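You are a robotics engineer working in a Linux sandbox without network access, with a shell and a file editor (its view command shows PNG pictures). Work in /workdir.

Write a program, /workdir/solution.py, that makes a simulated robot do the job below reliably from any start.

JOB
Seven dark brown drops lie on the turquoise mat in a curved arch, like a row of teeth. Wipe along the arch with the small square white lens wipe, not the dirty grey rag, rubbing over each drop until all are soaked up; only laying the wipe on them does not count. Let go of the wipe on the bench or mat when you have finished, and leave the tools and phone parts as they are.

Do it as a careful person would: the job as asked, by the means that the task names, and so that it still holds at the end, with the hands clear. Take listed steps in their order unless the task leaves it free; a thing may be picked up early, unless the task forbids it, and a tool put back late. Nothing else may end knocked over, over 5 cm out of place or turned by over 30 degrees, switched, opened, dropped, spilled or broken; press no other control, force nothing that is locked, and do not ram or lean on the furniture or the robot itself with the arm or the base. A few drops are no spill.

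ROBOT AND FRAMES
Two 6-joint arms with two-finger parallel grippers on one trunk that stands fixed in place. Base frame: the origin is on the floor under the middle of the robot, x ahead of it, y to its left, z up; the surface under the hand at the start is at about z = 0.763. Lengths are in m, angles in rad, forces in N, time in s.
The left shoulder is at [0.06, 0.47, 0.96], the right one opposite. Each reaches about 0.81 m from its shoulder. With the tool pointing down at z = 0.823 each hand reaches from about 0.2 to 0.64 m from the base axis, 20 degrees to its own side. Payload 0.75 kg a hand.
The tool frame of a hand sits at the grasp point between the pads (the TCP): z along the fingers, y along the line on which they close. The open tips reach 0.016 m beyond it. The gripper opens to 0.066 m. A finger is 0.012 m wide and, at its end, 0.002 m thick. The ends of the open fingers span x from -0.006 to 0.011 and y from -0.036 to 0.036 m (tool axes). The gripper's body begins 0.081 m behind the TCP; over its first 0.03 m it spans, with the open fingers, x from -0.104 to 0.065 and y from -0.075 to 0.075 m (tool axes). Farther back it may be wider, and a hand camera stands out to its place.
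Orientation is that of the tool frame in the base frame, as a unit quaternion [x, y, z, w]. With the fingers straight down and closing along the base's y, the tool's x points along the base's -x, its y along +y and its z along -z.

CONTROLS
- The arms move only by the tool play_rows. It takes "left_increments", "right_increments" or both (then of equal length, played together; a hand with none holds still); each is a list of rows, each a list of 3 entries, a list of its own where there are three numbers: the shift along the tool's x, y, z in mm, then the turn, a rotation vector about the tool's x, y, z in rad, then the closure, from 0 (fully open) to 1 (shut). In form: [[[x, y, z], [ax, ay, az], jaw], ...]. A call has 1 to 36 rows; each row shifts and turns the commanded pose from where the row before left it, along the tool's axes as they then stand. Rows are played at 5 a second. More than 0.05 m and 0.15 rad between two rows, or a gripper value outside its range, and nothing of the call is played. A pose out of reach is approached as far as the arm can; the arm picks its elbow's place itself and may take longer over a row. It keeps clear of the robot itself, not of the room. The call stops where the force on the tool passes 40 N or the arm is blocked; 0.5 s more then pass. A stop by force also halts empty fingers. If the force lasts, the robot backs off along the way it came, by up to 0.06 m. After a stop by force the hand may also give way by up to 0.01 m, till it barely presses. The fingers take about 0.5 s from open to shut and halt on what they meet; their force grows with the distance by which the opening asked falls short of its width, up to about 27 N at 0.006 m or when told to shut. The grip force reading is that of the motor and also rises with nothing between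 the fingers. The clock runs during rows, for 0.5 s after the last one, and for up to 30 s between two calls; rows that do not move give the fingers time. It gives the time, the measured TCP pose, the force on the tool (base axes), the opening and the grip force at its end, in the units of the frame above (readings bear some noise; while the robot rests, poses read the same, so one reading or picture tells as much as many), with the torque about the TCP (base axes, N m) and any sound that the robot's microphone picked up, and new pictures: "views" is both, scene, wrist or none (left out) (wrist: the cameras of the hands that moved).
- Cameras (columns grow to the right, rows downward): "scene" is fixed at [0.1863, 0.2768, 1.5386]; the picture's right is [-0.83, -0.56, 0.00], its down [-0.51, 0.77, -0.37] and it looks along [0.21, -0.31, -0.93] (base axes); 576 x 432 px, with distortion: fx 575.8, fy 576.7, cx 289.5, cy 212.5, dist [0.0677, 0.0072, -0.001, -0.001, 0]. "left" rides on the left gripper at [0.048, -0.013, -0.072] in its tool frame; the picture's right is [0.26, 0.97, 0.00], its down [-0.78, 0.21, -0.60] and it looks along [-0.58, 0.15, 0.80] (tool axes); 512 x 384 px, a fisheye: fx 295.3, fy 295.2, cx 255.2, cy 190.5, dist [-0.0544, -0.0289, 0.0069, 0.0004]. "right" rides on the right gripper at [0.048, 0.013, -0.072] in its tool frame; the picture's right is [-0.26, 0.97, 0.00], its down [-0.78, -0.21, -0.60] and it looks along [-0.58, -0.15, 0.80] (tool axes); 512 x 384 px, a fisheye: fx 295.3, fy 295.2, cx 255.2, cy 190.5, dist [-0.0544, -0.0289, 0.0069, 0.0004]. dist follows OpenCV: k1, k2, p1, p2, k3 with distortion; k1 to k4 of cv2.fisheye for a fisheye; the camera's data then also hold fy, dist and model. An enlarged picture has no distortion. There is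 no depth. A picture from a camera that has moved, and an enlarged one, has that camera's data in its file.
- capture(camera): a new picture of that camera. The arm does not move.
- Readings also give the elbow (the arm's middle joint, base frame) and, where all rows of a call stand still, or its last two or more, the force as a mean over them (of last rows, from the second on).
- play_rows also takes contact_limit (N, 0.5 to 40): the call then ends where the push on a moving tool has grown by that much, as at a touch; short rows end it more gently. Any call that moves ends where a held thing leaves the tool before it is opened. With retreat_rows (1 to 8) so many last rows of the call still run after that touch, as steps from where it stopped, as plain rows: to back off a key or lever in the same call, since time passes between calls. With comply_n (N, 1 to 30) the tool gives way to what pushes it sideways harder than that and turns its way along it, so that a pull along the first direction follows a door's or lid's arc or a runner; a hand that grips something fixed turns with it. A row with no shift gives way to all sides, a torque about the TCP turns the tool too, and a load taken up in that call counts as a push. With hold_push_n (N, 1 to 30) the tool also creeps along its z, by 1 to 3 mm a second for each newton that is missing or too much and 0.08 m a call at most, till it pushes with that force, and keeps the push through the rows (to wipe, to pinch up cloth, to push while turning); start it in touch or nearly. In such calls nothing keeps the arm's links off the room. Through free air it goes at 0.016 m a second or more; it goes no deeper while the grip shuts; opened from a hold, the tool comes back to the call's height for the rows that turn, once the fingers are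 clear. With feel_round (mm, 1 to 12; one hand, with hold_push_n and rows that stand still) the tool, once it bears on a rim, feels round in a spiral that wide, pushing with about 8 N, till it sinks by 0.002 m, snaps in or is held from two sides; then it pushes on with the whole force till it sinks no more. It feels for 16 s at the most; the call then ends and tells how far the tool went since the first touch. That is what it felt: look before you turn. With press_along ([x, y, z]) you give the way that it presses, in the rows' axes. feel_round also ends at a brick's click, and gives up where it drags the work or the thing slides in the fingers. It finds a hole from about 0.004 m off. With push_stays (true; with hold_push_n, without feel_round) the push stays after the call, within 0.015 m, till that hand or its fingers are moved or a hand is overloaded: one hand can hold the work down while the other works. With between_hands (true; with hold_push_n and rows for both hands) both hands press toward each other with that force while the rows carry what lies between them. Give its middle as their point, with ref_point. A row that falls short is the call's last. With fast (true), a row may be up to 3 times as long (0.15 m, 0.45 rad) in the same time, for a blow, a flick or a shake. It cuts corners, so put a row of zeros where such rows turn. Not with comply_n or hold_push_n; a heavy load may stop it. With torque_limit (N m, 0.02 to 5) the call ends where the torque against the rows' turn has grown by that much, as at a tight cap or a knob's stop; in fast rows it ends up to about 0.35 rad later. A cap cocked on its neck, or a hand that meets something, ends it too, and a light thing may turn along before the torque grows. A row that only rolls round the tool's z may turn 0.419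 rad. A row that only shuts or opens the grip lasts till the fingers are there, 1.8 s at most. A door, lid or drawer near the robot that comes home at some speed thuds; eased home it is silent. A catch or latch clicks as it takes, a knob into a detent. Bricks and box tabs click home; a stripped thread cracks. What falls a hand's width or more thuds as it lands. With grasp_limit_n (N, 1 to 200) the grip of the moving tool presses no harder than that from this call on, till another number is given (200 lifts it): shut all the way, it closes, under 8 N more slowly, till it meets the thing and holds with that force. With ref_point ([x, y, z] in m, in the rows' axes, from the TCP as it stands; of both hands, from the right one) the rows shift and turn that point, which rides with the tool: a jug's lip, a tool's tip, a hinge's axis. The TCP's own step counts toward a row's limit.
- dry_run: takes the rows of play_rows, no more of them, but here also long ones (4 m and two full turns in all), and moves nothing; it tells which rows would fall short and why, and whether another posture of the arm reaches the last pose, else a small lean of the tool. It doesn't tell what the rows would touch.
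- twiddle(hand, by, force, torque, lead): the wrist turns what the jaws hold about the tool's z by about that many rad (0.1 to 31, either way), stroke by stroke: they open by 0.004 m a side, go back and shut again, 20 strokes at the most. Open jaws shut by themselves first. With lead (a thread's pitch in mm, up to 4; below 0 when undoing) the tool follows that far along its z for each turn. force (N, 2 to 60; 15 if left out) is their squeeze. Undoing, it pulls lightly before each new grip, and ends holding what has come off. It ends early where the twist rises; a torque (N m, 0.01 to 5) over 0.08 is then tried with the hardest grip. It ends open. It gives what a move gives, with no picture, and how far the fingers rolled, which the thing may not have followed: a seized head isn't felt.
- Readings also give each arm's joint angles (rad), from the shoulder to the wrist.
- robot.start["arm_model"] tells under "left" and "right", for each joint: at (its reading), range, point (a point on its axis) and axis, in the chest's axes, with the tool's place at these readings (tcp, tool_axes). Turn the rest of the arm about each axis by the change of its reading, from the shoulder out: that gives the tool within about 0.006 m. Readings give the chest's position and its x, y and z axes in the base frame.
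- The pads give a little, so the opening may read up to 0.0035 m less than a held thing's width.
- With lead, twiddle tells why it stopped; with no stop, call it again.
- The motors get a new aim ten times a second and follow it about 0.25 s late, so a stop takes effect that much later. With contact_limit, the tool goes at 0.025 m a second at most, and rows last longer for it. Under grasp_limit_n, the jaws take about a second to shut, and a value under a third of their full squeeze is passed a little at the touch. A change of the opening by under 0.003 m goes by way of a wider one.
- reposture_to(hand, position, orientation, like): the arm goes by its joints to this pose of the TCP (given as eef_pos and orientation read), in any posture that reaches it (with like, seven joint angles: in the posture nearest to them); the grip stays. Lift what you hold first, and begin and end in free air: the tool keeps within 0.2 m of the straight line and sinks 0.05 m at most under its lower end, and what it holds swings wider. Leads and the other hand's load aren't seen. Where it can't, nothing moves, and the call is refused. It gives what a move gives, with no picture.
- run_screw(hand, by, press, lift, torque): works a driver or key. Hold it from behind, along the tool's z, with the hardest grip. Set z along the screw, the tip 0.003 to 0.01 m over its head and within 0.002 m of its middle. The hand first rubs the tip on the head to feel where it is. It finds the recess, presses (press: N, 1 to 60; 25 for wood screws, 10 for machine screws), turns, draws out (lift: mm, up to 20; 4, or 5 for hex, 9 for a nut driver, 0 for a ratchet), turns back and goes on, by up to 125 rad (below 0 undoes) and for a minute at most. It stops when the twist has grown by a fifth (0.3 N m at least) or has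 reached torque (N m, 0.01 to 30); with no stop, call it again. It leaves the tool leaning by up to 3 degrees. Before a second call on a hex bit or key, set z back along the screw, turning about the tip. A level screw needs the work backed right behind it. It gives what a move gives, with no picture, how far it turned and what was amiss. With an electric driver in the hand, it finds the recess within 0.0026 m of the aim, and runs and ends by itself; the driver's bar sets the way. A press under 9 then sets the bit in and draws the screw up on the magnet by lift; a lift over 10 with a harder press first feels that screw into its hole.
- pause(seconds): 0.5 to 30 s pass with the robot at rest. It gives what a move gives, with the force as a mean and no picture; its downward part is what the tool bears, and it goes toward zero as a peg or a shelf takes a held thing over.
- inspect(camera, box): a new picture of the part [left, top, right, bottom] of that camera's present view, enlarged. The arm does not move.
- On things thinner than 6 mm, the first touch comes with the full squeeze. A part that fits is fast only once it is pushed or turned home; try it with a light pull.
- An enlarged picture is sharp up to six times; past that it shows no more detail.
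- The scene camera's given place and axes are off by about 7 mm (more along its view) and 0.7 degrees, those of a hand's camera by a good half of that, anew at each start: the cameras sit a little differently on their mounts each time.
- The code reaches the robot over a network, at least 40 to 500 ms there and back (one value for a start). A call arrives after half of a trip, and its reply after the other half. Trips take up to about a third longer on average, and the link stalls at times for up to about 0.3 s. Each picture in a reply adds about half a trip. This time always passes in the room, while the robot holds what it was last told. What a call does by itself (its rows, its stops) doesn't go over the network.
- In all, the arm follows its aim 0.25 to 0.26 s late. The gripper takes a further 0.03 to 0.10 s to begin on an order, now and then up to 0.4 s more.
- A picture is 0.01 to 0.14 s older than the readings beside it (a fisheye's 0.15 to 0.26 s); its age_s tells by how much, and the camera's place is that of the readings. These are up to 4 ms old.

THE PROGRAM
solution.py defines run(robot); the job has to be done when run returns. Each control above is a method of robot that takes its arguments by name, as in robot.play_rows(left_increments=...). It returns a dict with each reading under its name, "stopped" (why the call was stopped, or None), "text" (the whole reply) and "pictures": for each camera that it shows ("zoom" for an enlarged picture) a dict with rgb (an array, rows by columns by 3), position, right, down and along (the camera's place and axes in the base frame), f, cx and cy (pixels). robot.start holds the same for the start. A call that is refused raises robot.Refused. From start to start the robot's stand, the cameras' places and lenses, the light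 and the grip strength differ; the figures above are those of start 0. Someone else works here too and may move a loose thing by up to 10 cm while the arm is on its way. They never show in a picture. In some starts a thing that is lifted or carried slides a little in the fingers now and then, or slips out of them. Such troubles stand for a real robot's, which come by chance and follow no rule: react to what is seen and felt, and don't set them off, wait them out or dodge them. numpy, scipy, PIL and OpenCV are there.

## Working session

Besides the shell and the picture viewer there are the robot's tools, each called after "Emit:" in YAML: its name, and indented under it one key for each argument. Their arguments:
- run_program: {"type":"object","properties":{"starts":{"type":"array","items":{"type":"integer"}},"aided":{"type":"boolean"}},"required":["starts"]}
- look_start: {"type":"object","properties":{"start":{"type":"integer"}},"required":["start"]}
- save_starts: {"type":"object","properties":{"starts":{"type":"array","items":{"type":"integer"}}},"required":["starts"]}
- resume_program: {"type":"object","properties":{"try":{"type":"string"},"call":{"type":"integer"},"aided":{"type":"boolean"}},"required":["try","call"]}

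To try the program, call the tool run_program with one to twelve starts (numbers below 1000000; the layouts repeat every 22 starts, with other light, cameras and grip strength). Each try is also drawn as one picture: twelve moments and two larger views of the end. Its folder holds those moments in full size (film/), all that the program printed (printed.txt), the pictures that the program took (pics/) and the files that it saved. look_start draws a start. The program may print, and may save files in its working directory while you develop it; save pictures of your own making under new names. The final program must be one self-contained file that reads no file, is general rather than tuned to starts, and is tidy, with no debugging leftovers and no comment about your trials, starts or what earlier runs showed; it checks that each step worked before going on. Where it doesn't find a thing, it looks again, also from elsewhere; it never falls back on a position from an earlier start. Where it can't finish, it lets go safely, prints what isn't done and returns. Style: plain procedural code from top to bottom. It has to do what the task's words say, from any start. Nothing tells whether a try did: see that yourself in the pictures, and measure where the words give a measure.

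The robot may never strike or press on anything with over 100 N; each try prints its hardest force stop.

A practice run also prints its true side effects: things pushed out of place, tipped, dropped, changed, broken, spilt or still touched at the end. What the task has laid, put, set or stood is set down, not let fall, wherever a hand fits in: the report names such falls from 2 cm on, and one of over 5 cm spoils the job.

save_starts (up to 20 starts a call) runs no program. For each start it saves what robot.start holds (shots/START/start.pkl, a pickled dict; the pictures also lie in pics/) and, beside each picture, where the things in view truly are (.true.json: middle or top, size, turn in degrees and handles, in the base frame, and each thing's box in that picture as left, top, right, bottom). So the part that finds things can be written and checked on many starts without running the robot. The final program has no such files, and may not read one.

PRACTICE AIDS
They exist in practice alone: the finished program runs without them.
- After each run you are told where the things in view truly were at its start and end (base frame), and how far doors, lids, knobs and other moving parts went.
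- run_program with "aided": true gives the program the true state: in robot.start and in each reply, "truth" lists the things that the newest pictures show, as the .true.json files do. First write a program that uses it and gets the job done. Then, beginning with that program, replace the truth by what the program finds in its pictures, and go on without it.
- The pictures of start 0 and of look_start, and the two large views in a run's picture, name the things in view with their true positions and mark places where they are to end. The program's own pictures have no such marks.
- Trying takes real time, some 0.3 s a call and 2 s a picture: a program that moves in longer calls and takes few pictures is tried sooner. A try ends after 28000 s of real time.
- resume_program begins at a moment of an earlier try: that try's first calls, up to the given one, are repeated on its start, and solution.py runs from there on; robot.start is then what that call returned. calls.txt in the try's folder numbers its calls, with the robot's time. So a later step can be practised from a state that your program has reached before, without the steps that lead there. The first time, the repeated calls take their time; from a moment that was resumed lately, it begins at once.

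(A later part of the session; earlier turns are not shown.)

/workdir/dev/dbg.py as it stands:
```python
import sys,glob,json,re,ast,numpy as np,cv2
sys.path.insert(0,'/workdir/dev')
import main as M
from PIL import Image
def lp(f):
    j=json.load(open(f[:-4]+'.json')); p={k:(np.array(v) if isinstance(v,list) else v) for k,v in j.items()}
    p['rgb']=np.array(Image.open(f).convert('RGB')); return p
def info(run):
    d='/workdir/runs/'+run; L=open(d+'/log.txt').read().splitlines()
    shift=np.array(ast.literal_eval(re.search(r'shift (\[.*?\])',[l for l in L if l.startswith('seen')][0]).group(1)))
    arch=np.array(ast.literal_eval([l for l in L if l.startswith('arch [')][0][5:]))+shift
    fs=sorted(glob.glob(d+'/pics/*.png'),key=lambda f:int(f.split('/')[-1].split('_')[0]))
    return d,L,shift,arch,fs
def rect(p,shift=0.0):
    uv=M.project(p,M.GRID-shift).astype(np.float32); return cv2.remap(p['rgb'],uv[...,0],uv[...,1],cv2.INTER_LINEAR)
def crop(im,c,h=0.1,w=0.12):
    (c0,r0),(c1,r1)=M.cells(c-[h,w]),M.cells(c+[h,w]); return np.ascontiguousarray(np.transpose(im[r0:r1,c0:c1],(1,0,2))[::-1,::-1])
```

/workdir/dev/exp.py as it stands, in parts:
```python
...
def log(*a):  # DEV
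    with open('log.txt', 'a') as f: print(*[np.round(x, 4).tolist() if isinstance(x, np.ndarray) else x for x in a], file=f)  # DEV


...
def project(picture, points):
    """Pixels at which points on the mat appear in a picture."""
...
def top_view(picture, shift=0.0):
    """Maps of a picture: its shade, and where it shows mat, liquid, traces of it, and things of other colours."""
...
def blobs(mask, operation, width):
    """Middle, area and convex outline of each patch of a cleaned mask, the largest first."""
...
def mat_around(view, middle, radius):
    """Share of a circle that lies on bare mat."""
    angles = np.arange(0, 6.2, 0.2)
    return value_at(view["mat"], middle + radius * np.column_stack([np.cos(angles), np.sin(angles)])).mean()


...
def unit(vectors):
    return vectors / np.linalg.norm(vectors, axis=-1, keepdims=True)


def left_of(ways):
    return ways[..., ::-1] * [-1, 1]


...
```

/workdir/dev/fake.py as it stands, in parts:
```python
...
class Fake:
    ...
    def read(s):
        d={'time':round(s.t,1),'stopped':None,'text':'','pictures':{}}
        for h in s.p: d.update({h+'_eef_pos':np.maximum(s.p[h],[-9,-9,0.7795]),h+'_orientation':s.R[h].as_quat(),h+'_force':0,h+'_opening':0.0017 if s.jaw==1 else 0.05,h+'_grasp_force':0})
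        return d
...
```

View /tmp/h.png

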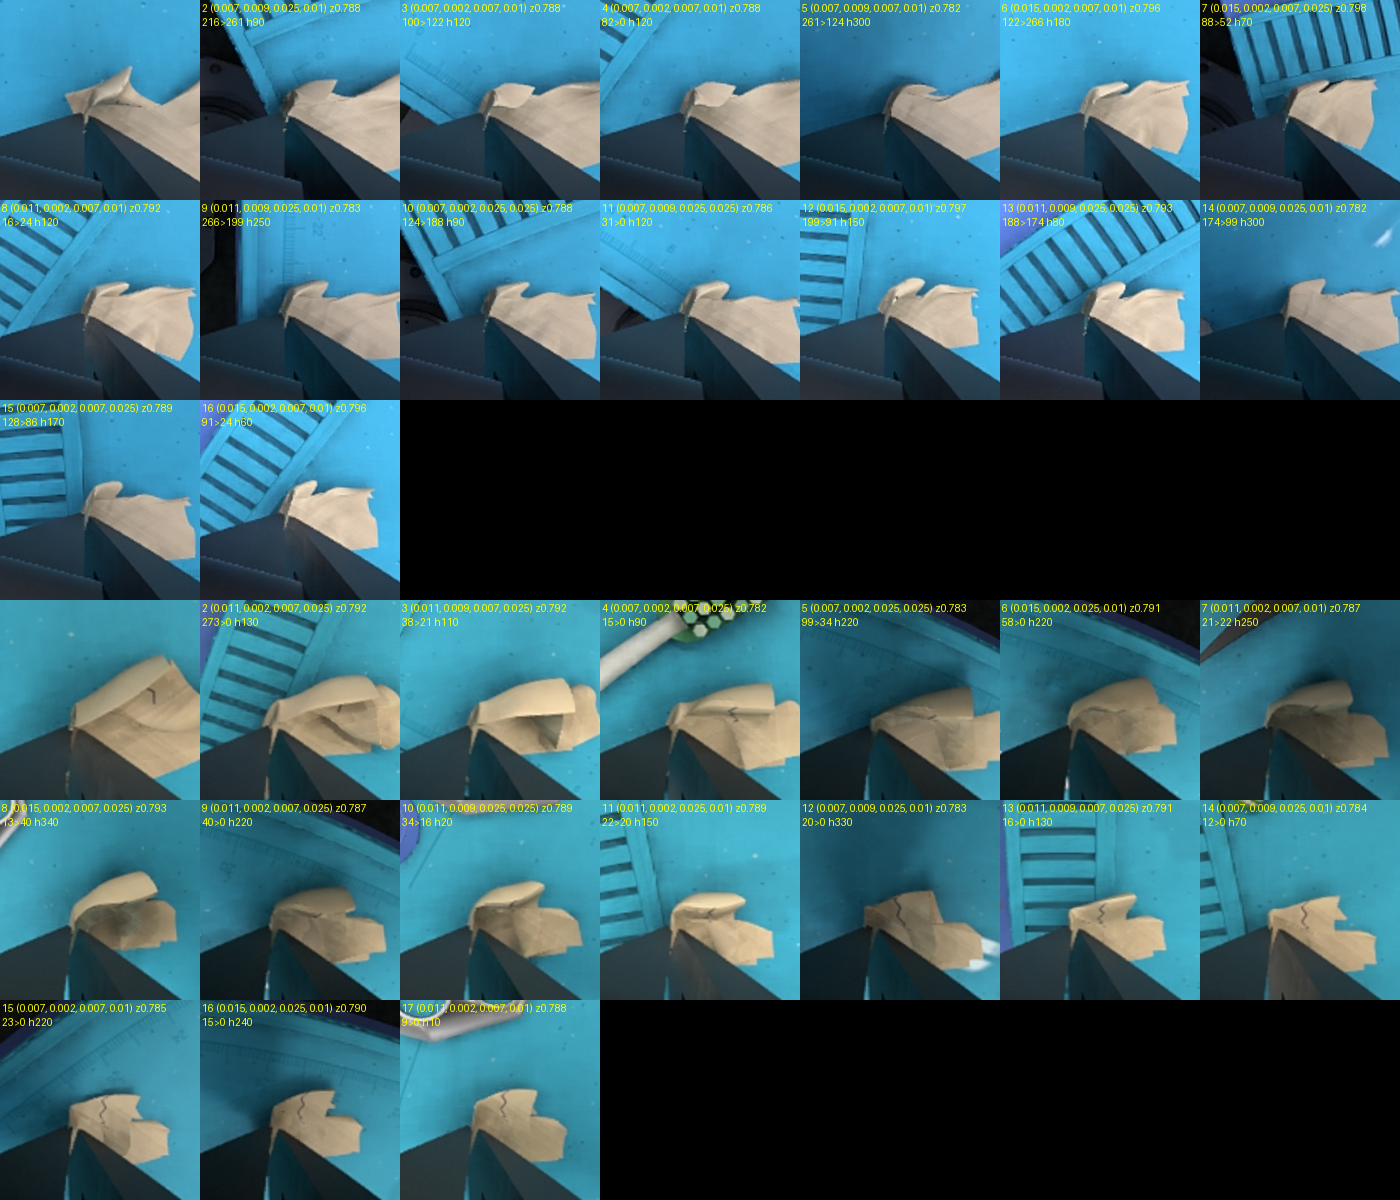

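```bash
cd /workdir/dev; python ov.py 046_start54:2:5 046_start57:5:8 046_start59:2:6 046_start58:2:5 | grep area
```

```text
046_start54/2 n 4 area 341 aOD 316 near sites 239
046_start54/3 n 4 area 149 aOD 118 near sites 17
046_start54/4 n 0 area 0 aOD 0 near sites 0
046_start57/5 n 3 area 28 aOD 19 near sites 5
046_start57/6 n 3 area 25 aOD 14 near sites 7
046_start57/7 n 0 area 0 aOD 0 near sites 0
046_start59/2 n 5 area 435 aOD 357 near sites 357
046_start59/3 n 6 area 405 aOD 323 near sites 320
046_start59/4 n 6 area 409 aOD 346 near sites 341
046_start59/5 n 5 area 396 aOD 319 near sites 318
046_start58/2 n 4 area 396 aOD 363 near sites 42
046_start58/3 n 5 area 337 aOD 260 near sites 6
046_start58/4 n 5 area 246 aOD 196 near sites 71
```

View /tmp/o.png

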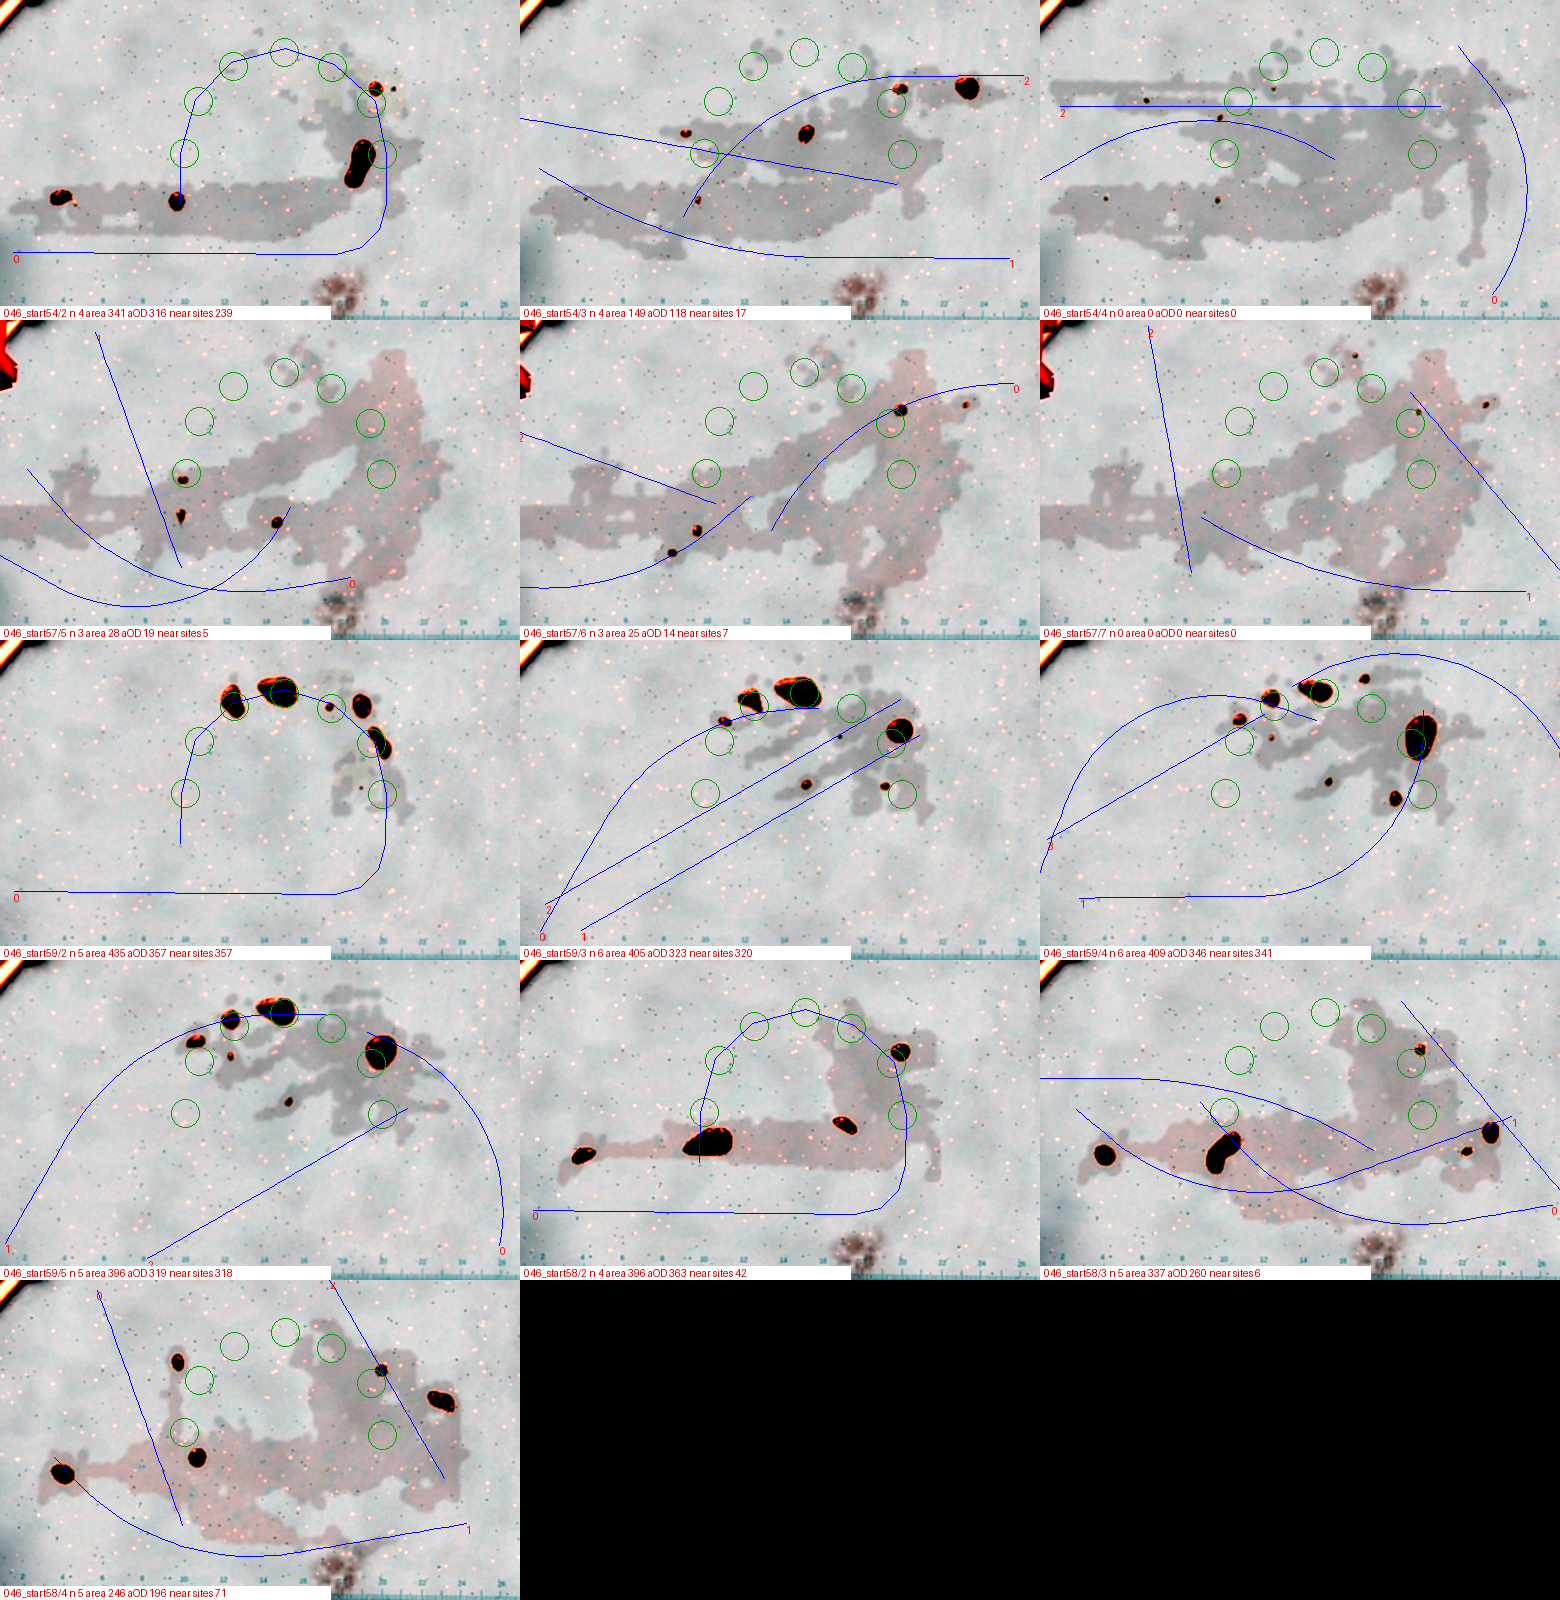

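```bash
cd /workdir/dev; python ov.py 046_start55:2:8 046_start56:2:8 | grep area;  python eff.py 046_start59 | grep -v STYLE | sort -k4,4 | cut -c1-70 | head -0; grep -E "PINCH" ../runs/046_start5[4-9]/log.txt
```

```text
046_start55/2 n 7 area 294 aOD 241 near sites 140
046_start55/3 n 3 area 73 aOD 59 near sites 6
046_start55/4 n 3 area 94 aOD 60 near sites 0
046_start55/5 n 4 area 77 aOD 40 near sites 15
046_start55/6 n 2 area 39 aOD 19 near sites 0
046_start55/7 n 5 area 63 aOD 35 near sites 5
046_start56/2 n 6 area 407 aOD 374 near sites 199
046_start56/3 n 5 area 212 aOD 173 near sites 15
046_start56/4 n 7 area 150 aOD 111 near sites 10
046_start56/5 n 4 area 82 aOD 61 near sites 10
046_start56/6 n 5 area 108 aOD 78 near sites 31
046_start56/7 n 4 area 83 aOD 63 near sites 0
../runs/046_start54/log.txt:PINCH 0 True 0.0017 32.7
../runs/046_start55/log.txt:PINCH 0 False 0.0003 17.8
../runs/046_start55/log.txt:PINCH -0.05 True 0.0016 23.5
../runs/046_start56/log.txt:PINCH 0 True 0.0018 21.7
../runs/046_start57/log.txt:PINCH 0 True 0.0019 33.2
../runs/046_start58/log.txt:PINCH 0 True 0.0017 27.3
../runs/046_start59/log.txt:PINCH 0 True 0.0017 33.1
```

View /tmp/o.png

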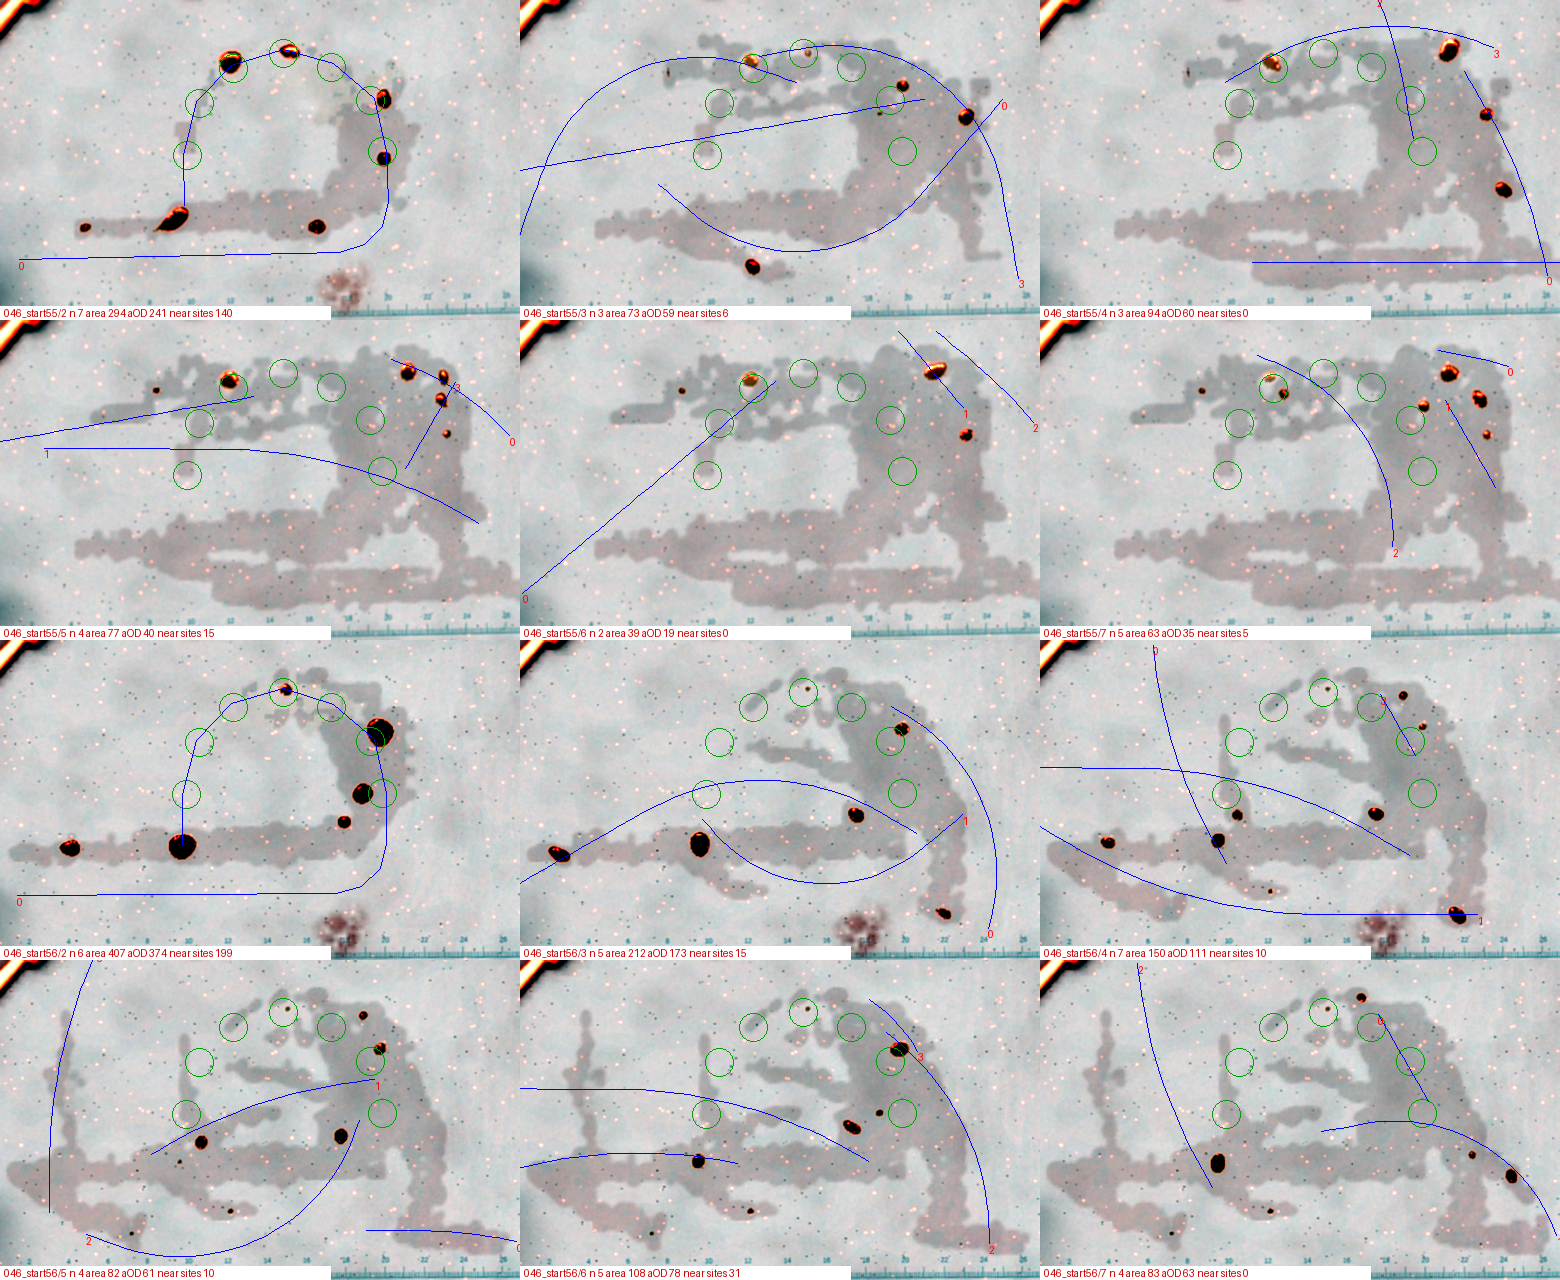

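```bash
cd /workdir/dev; python - <<'E'
import glob,re,ast,numpy as np,sys
sys.argv=['x','046']; import eff
for d in sorted(glob.glob('/workdir/runs/046*')):
    L=open(d+'/log.txt').read().splitlines(); k=0; G=None
    for i,l in enumerate(L):
        if l.startswith('GLIDE'): G=i
        if l.startswith('HANDPIC'):
            k+=1
            P=[p for p in eff.rows if p['run']==d.split('/')[-1] and p.get('k')==k]
            if P:
                zs=[ast.literal_eval(re.search(r'\[.*?\]',x)[0])[2] for x in L[G+1:i]]
                j=next(n for n,z in enumerate(zs) if z<0.805); P[0]['zs']=zs[j:]
R=[p for p in eff.rows if 'zs' in p]
for lo,hi in((-1,-0.8),(-0.8,-0.3),(-0.3,0.3),(0.3,0.8),(0.8,1)):
    Q=[p for p in R if lo<=p['out']<=hi]
    f=lambda j:(np.mean([p['zs'][j]-0.779-p['style'][0] for p in Q])*1000).round(1).item(); g=lambda j:(np.std([p['zs'][j]-0.779-p['style'][0] for p in Q])*1000).round(1).item()
    print(lo,hi,len(Q),'land',f(0),g(0),'next',f(1),g(1),'end',f(-1),g(-1),'left',np.mean([min(p['after']/p['area'],1.5) for p in Q]).round(2))
for slow in (0.007,0.025):
  for lo,hi in((0.77,0.785),(0.785,0.789),(0.789,0.793),(0.793,0.81)):
    Q=[p for p in R if p['style'][2]==slow and lo<=(p['zs'][0]+p['zs'][1])/2<hi]; print(slow,lo,len(Q),np.mean([min(p['after']/p['area'],1.5) for p in Q]).round(2))
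E
grep -A9 -m3 "^STYLE" ../runs/046_start59/log.txt | cut -c1-150 | head -34
```

```text
-1 -0.8 13 land -6.0 2.5 next -4.8 2.3 end 0.1 2.4 left 0.51
-0.8 -0.3 21 land -3.0 4.4 next -4.9 3.3 end -0.8 2.9 left 0.54
-0.3 0.3 29 land 0.3 2.0 next -1.8 3.7 end -2.9 3.0 left 0.46
0.3 0.8 16 land -2.4 1.1 next -2.3 2.5 end -2.9 2.6 left 0.25
0.8 1 13 land -2.1 1.2 next -2.4 2.9 end -3.6 3.4 left 0.49
0.007 0.77 19 0.4
0.007 0.785 10 0.45
0.007 0.789 13 0.19
0.007 0.793 6 0.49
0.025 0.77 19 0.59
0.025 0.785 16 0.53
0.025 0.789 4 0.32
0.025 0.793 5 0.64
STYLE 0.007 0.009 0.025 0.01
GLIDE [[0.3675, 0.1034], [0.3675, 0.1084], [0.3675, 0.1134], [0.3673, 0.118], [0.3669, 0.1226], [0.3664, 0.1272], [0.3656, 0.1318], [0.3647, 0.1363], 
    24  t 73.9 [0.3695, 0.0775, 0.8353] [-1.0, -4.0, -1.0] [-0.0, -0.0, -3.13] F [-12.5, 16.5, 0.6] open 0.0017   
    5  t 75.5 [0.3693, 0.1135, 0.785] [-1.0, 0.0, -4.0] [-0.0, -0.0, -3.13] F [5.4, -5.6, 3.4] open 0.0017   
    4  t 76.9 [0.3653, 0.1282, 0.7819] [2.0, -2.0, 8.0] [0.0, 0.0, -3.08] F [11.6, -14.3, -4.9] open 0.0017   
    36  t 84.7 [0.2463, 0.2462, 0.7884] [-1.0, -3.0, 2.0] [-0.0, -0.0, -2.1] F [8.7, -10.2, -6.9] open 0.0017   
HANDPIC
    3  t 86.1 [0.2431, 0.2498, 0.8289] [2.0, -6.0, 5.0] [-0.0, -0.0, -2.1] F [-1.2, 3.3, -10.5] open 0.0017   
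STROKE [0.3713, 0.1364] 126 heading 70 to [0.2599, 0.2541] cost 71.6
SKIP
--
STYLE 0.007 0.002 0.007 0.01
GLIDE [[0.3541, 0.0531], [0.3516, 0.0574], [0.3491, 0.0618], [0.3466, 0.0661], [0.3441, 0.0704], [0.3416, 0.0748], [0.3391, 0.0791], [0.3366, 0.0834],
    10  t 88.8 [0.3724, 0.0306, 0.8351] [-1.0, -5.0, -1.0] [-0.0, -0.0, -2.62] F [-12.7, 18.9, -0.2] open 0.0017   
    5  t 90.4 [0.3545, 0.0584, 0.7816] [-3.0, 2.0, -1.0] [-0.0, -0.0, -2.62] F [13.2, -19.6, 1.4] open 0.0017   
    32  t 97.4 [0.3251, 0.1038, 0.7817] [1.0, -3.0, 8.0] [0.0, 0.0, -2.62] F [11.0, -16.4, -4.2] open 0.0017   
    36  t 105.3 [0.2519, 0.2309, 0.7881] [1.0, -2.0, 2.0] [-0.0, -0.0, -2.62] F [8.4, -11.7, -5.4] open 0.0017   
HANDPIC
    3  t 106.6 [0.2493, 0.2349, 0.8284] [4.0, -6.0, 6.0] [-0.0, -0.0, -2.62] F [-2.5, 2.1, -10.2] open 0.0017   
STROKE [0.3691, 0.072] 82 heading 120 to [0.2698, 0.2399] cost 48.7
STYLE 0.007 0.002 0.007 0.01
GLIDE [[0.3723, 0.0623], [0.3698, 0.0667], [0.3673, 0.071], [0.3648, 0.0753], [0.3623, 0.0797], [0.3598, 0.084], [0.3573, 0.0883], [0.3548, 0.0926], [
    10  t 109.3 [0.3908, 0.0402, 0.8347] [-1.0, -5.0, -1.0] [-0.0, -0.0, -2.62] F [-14.2, 20.3, -0.3] open 0.0017   
    5  t 110.9 [0.372, 0.0681, 0.7815] [-2.0, 2.0, -0.0] [-0.0, -0.0, -2.62] F [13.8, -20.0, 1.9] open 0.0017   
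    34  t 118.3 [0.3424, 0.1159, 0.7817] [2.0, -2.0, 8.0] [0.0, 0.0, -2.62] F [11.9, -15.2, -4.7] open 0.0017   
    36  t 126.2 [0.2659, 0.2492, 0.7884] [2.0, -1.0, 2.0] [-0.0, -0.0, -2.62] F [8.8, -10.9, -6.0] open 0.0017   
HANDPIC
    3  t 127.5 [0.2625, 0.2533, 0.8288] [5.0, -5.0, 5.0] [-0.0, -0.0, -2.62] F [-1.9, 1.9, -9.7] open 0.0017   
    21  t 132.3 [0.317, 0.2794, 0.8606] [-2.0, 1.0, -7.0] [-0.7, 0.0, 0.0] F [3.1, -1.4, 5.4] open 0.0019   
ZOOM
```

```bash
cd /workdir/dev; for d in $(ls ../runs | grep -E "^04[0-6]_|^03[89]"); do python tot.py $d 2>/dev/null | sed -n 2p | sed "s/^/$d /" | sed -E 's/, *-?[0-9]+//g' | cut -c1-140; done
```

```text
038_start1    1461|  44  379| 811  132|1224   98|1289   77|1508    8|1620    0|1635
038_start10    1400|  43  267| 790  200| 909  131| 992  154|1101  151|1164  138|1235
038_start13    1244|  41  314| 458  244| 605  180| 764  155| 789  129| 869  133| 898
038_start4    1220|  47  259| 614  202| 745  164| 793  122| 822  134| 845  104| 884
039_start10    1399|  43  547| 412  437| 505  219| 685  220| 706  156| 724  162| 725  163| 734  194| 730  207| 733  186| 738  206| 739
039_start13    1237|  40  181| 698  183| 737
039_start2    1381|  47  225| 739   52|1093   38|1258   38|1305   43|1366   32|1383   48|1386   44|1395   59|1401   59|1407   55|1411
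039_start3    1399|  44  290| 574  241| 780  229| 834  188|1041  126|1096  179|1083  178|1113  141|1110  172|1104  156|1108  165|1109
040_start10    1401|  43  507| 593  145| 868   67|1199   15|1281   20|1282
040_start13    1240|  41  358| 596  104|1200   67|1279   51|1338   36|1452
040_start2    1376|  47  616| 690  374| 515  287| 654  201| 770  107| 936
040_start3    1398|  44  446| 694  292| 559  230| 809  234| 824  185| 890
041_start40    1316|  43  291| 753  126|1405   57|1594   52|1636   59|1673   69|1659   70|1662   70|1661   70|1662
041_start41    1358|  43  518| 282  217| 952  167|1078  122|1185   59|1242   62|1251   68|1257   56|1254   66|1263
041_start44    1371|  46  507| 206  309| 467  308| 521  245| 670  211| 671  280| 708  273| 701  274| 711  285| 725
041_start45    1409|  44  336| 458  121| 930   98|1113   74|1199   38|1256   24|1274   27|1276   38|1306   23|1310
043_start40    1316|  43  204| 840  115| 966   41|1185   18|1373   11|1419   19|1421
043_start41    1354|  43  511| 263  409| 328  453| 427  391| 451  381| 514  341| 553
043_start44    1371|  46  353| 806  300|1031  157|1243  166|1242  245|1257  250|1245
043_start45    1405|  44  252| 493   35| 964    5|1174    5|1203    7|1210    9|1209
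045_start41    1360|  43  241| 654   92|1064   51|1139   52|1175   82|1200  104|1226  109|1264  114|1286  120|1309
045_start44    1369|  46  131| 857   97| 774  137| 814  135| 840  131| 873  112| 905  109| 919  106| 928   48| 939
045_start46    1314|  44  373| 419   62|1059   63|1265   14|1339   22|1398   15|1431   28|1454   33|1464   20|1517
045_start47    1370|  43  299| 597  306| 855  181|1124  117|1141   95|1145  166|1167  149|1178  164|1188  112|1185
045_start48    1350|  47  288| 945  120|1225  111|1285   14|1489   30|1497    9|1553   32|1558   32|1607   82|1614
045_start49    1437|  42  399| 341  192| 712   76| 903  113| 943   94| 966  128| 983  115|1039   89|1061   87|1071
045_start50    1478|  44  267| 827  156|1010   87|1241   36|1298   34|1338   42|1404   46|1422   43|1432   42|1440
045_start51    1369|  44  329| 806  194|1299   87|1375   42|1463   44|1540   21|1604   18|1612   34|1626   31|1634
046_start52     940|  34  945|  38  941| 140  943|  40  937|  38  942|  40
046_start53    1186|  44 1193|  50 1193|  51 1196|  52
046_start54    1361|  44  318| 732  140|1044    2|1380
046_start55    1195|  45  245| 547   77|1118   90|1396   72|1504   46|1527   70|1525
046_start56    1406|  42  367| 574  181| 896  129|1052   71|1255   83|1266   73|1318
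046_start57    1355|  44  275| 528   97| 963   68|1109   34|1148   32|1204    2|1249
046_start58    1351|  43  385| 689  296|1016  233|1192  202|1211  167|1230  126|1358
046_start59    1330|  46  361| 160  352| 356  382| 416  356| 477  353| 501  253| 570
```

```bash
cd /workdir/dev; cat > flap.py <<'E'
from dbg import *
from PIL import ImageDraw
T=[]
for run,score in [a.split(':') for a in sys.argv[1:]]:
    d,L,shift,arch,fs=info(run); fs=[f for f in fs if 'left' in f][1:]
    ev=[]; G=None
    for i,l in enumerate(L):
        if l.startswith('GLIDE'): G=np.array(ast.literal_eval(l[6:]))
        if l.startswith(('HANDPIC','seen','wipe ')): ev.append((l[:4],G,L[i-1]))
    S=[(f,e) for f,e in zip(fs,ev) if e[0]=='HAND']
    col=[]
    for sel in (S[:1],S[1:4]):
        acc=[]
        for f,(_,G,line) in sel:
            p=lp(f); t=np.array(ast.literal_eval(re.search(r'\[.*?\]',line)[0]))[:2]; w=M.unit(G[-1]-G[-3]); l=M.left_of(w)
            b,a=np.meshgrid(0.045-0.0005*np.arange(180),0.02-0.0005*np.arange(180))
            P=t+a[...,None]*w+b[...,None]*l; uv=M.project(p,P).astype(np.float32); acc.append(cv2.remap(p['rgb'],uv[...,0],uv[...,1],cv2.INTER_LINEAR))
        I=Image.fromarray(np.mean(acc,0).astype(np.uint8)); D=ImageDraw.Draw(I); D.line([90,0,90,180],fill='red'); D.line([80,40,100,40],fill='red'); D.text((2,2),run[:3]+'_'+run[9:]+' '+score,fill='yellow'); col.append(np.array(I))
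    T.append(np.vstack(col))
while len(T)%8: T.append(T[0]*0)
Image.fromarray(np.vstack([np.hstack(T[i:i+8]) for i in range(0,len(T),8)])).save('/tmp/o.png')
E
python flap.py 046_start54:good 046_start57:good 043_start45:good 045_start46:good 046_start55:good 045_start41:good 045_start51:good 043_start40:good 046_start59:BAD 045_start44:BAD 043_start41:BAD 045_start47:mid 046_start58:mid 046_start56:mid 045_start49:mid 045_start50:mid
```

```text
(no output)
```

View /tmp/o.png

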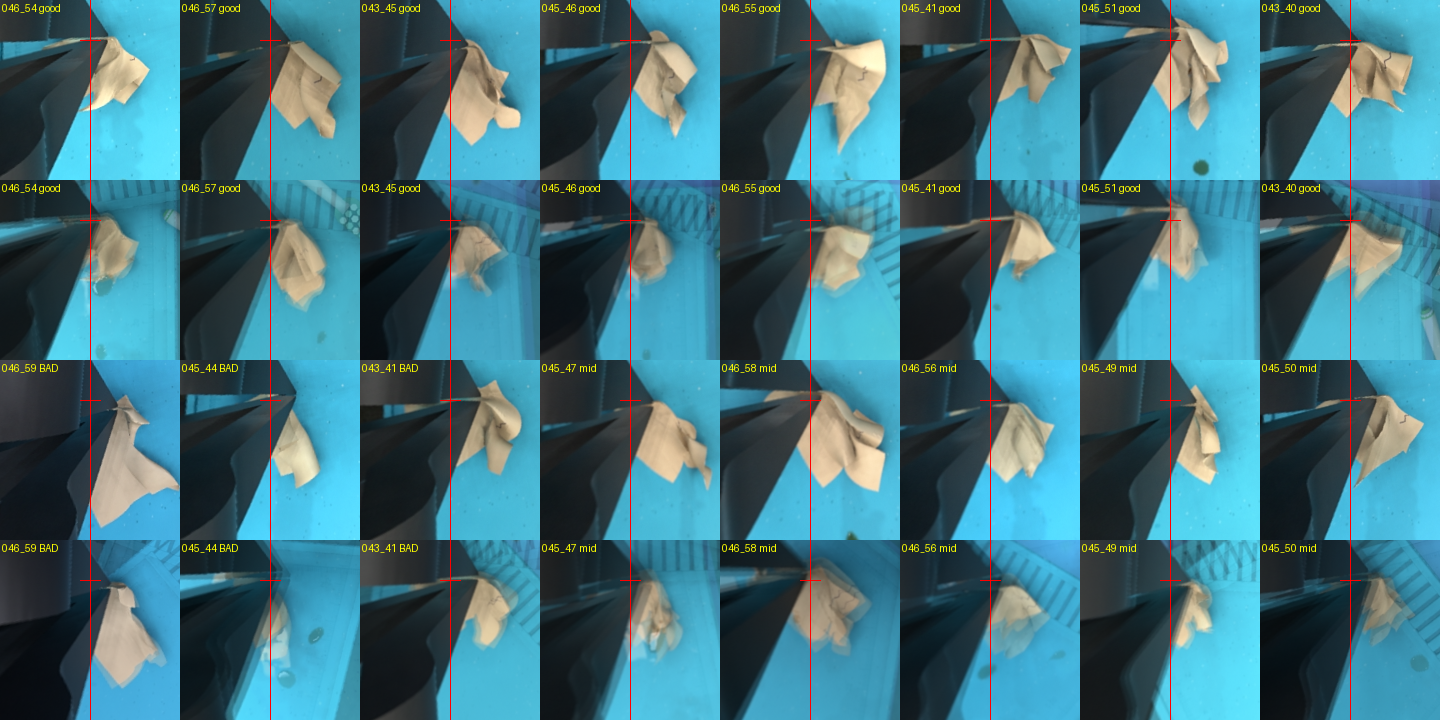

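```bash
cd /workdir/dev; python - <<'E'
from dbg import *
T=[]
for run in ('046_start54','046_start57','046_start55'):
    d,L,shift,arch,fs=info(run); p=lp(fs[-1]); T.append(crop(rect(p,shift),arch.mean(0)+[-0.02,0.04],0.09,0.15))
d,L,shift,arch,fs=info('046_start52')
for f in ('004_zoom','015_left'):
    p=lp(d+'/pics/'+f+'.png'); s=shift if 'zoom' in f else 0; v=M.top_view(p,s); im=rect(p,s); o=im.copy(); o[v['liquid']]=(255,0,0); o[~v['mat']&~v['liquid']]=(255,255,0)
    print([(round(a*1e6),round(M.mat_around(v,m,0.012),2)) for m,a,_ in M.blobs(v['liquid'],cv2.MORPH_CLOSE,0.003) if np.linalg.norm(m-arch.mean(0))<0.06])
    T.append(np.hstack([crop(im,arch.mean(0),0.09,0.075),crop(o,arch.mean(0),0.09,0.075)]))
d,L,shift,arch,fs=info('046_start55'); p=lp([f for f in fs if 'zoom' in f][-2]); v=M.top_view(p,shift); im=rect(p,shift); o=im.copy(); o[v['traces']]=(255,0,0)
T.append(np.hstack([crop(im,arch.mean(0)-[0,0.02],0.09,0.075),crop(o,arch.mean(0)-[0,0.02],0.09,0.075)]))
T=[cv2.resize(t,(600,360)) for t in T]
Image.fromarray(np.vstack([np.hstack(T[:3]),np.hstack(T[3:])])).save('/tmp/o.png')
E
```

```text
[(182, np.float64(0.81)), (179, np.float64(1.0)), (167, np.float64(1.0)), (160, np.float64(1.0)), (158, np.float64(1.0)), (157, np.float64(1.0)), (154, np.float64(0.71)), (4, np.float64(0.71)), (3, np.float64(0.68)), (1, np.float64(0.58)), (0, np.float64(0.65)), (0, np.float64(0.74))]
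[(183, np.float64(1.0)), (181, np.float64(0.71)), (153, np.float64(1.0)), (152, np.float64(1.0)), (144, np.float64(1.0)), (134, np.float64(1.0)), (133, np.float64(0.55)), (1, np.float64(0.48)), (0, np.float64(0.35))]
```

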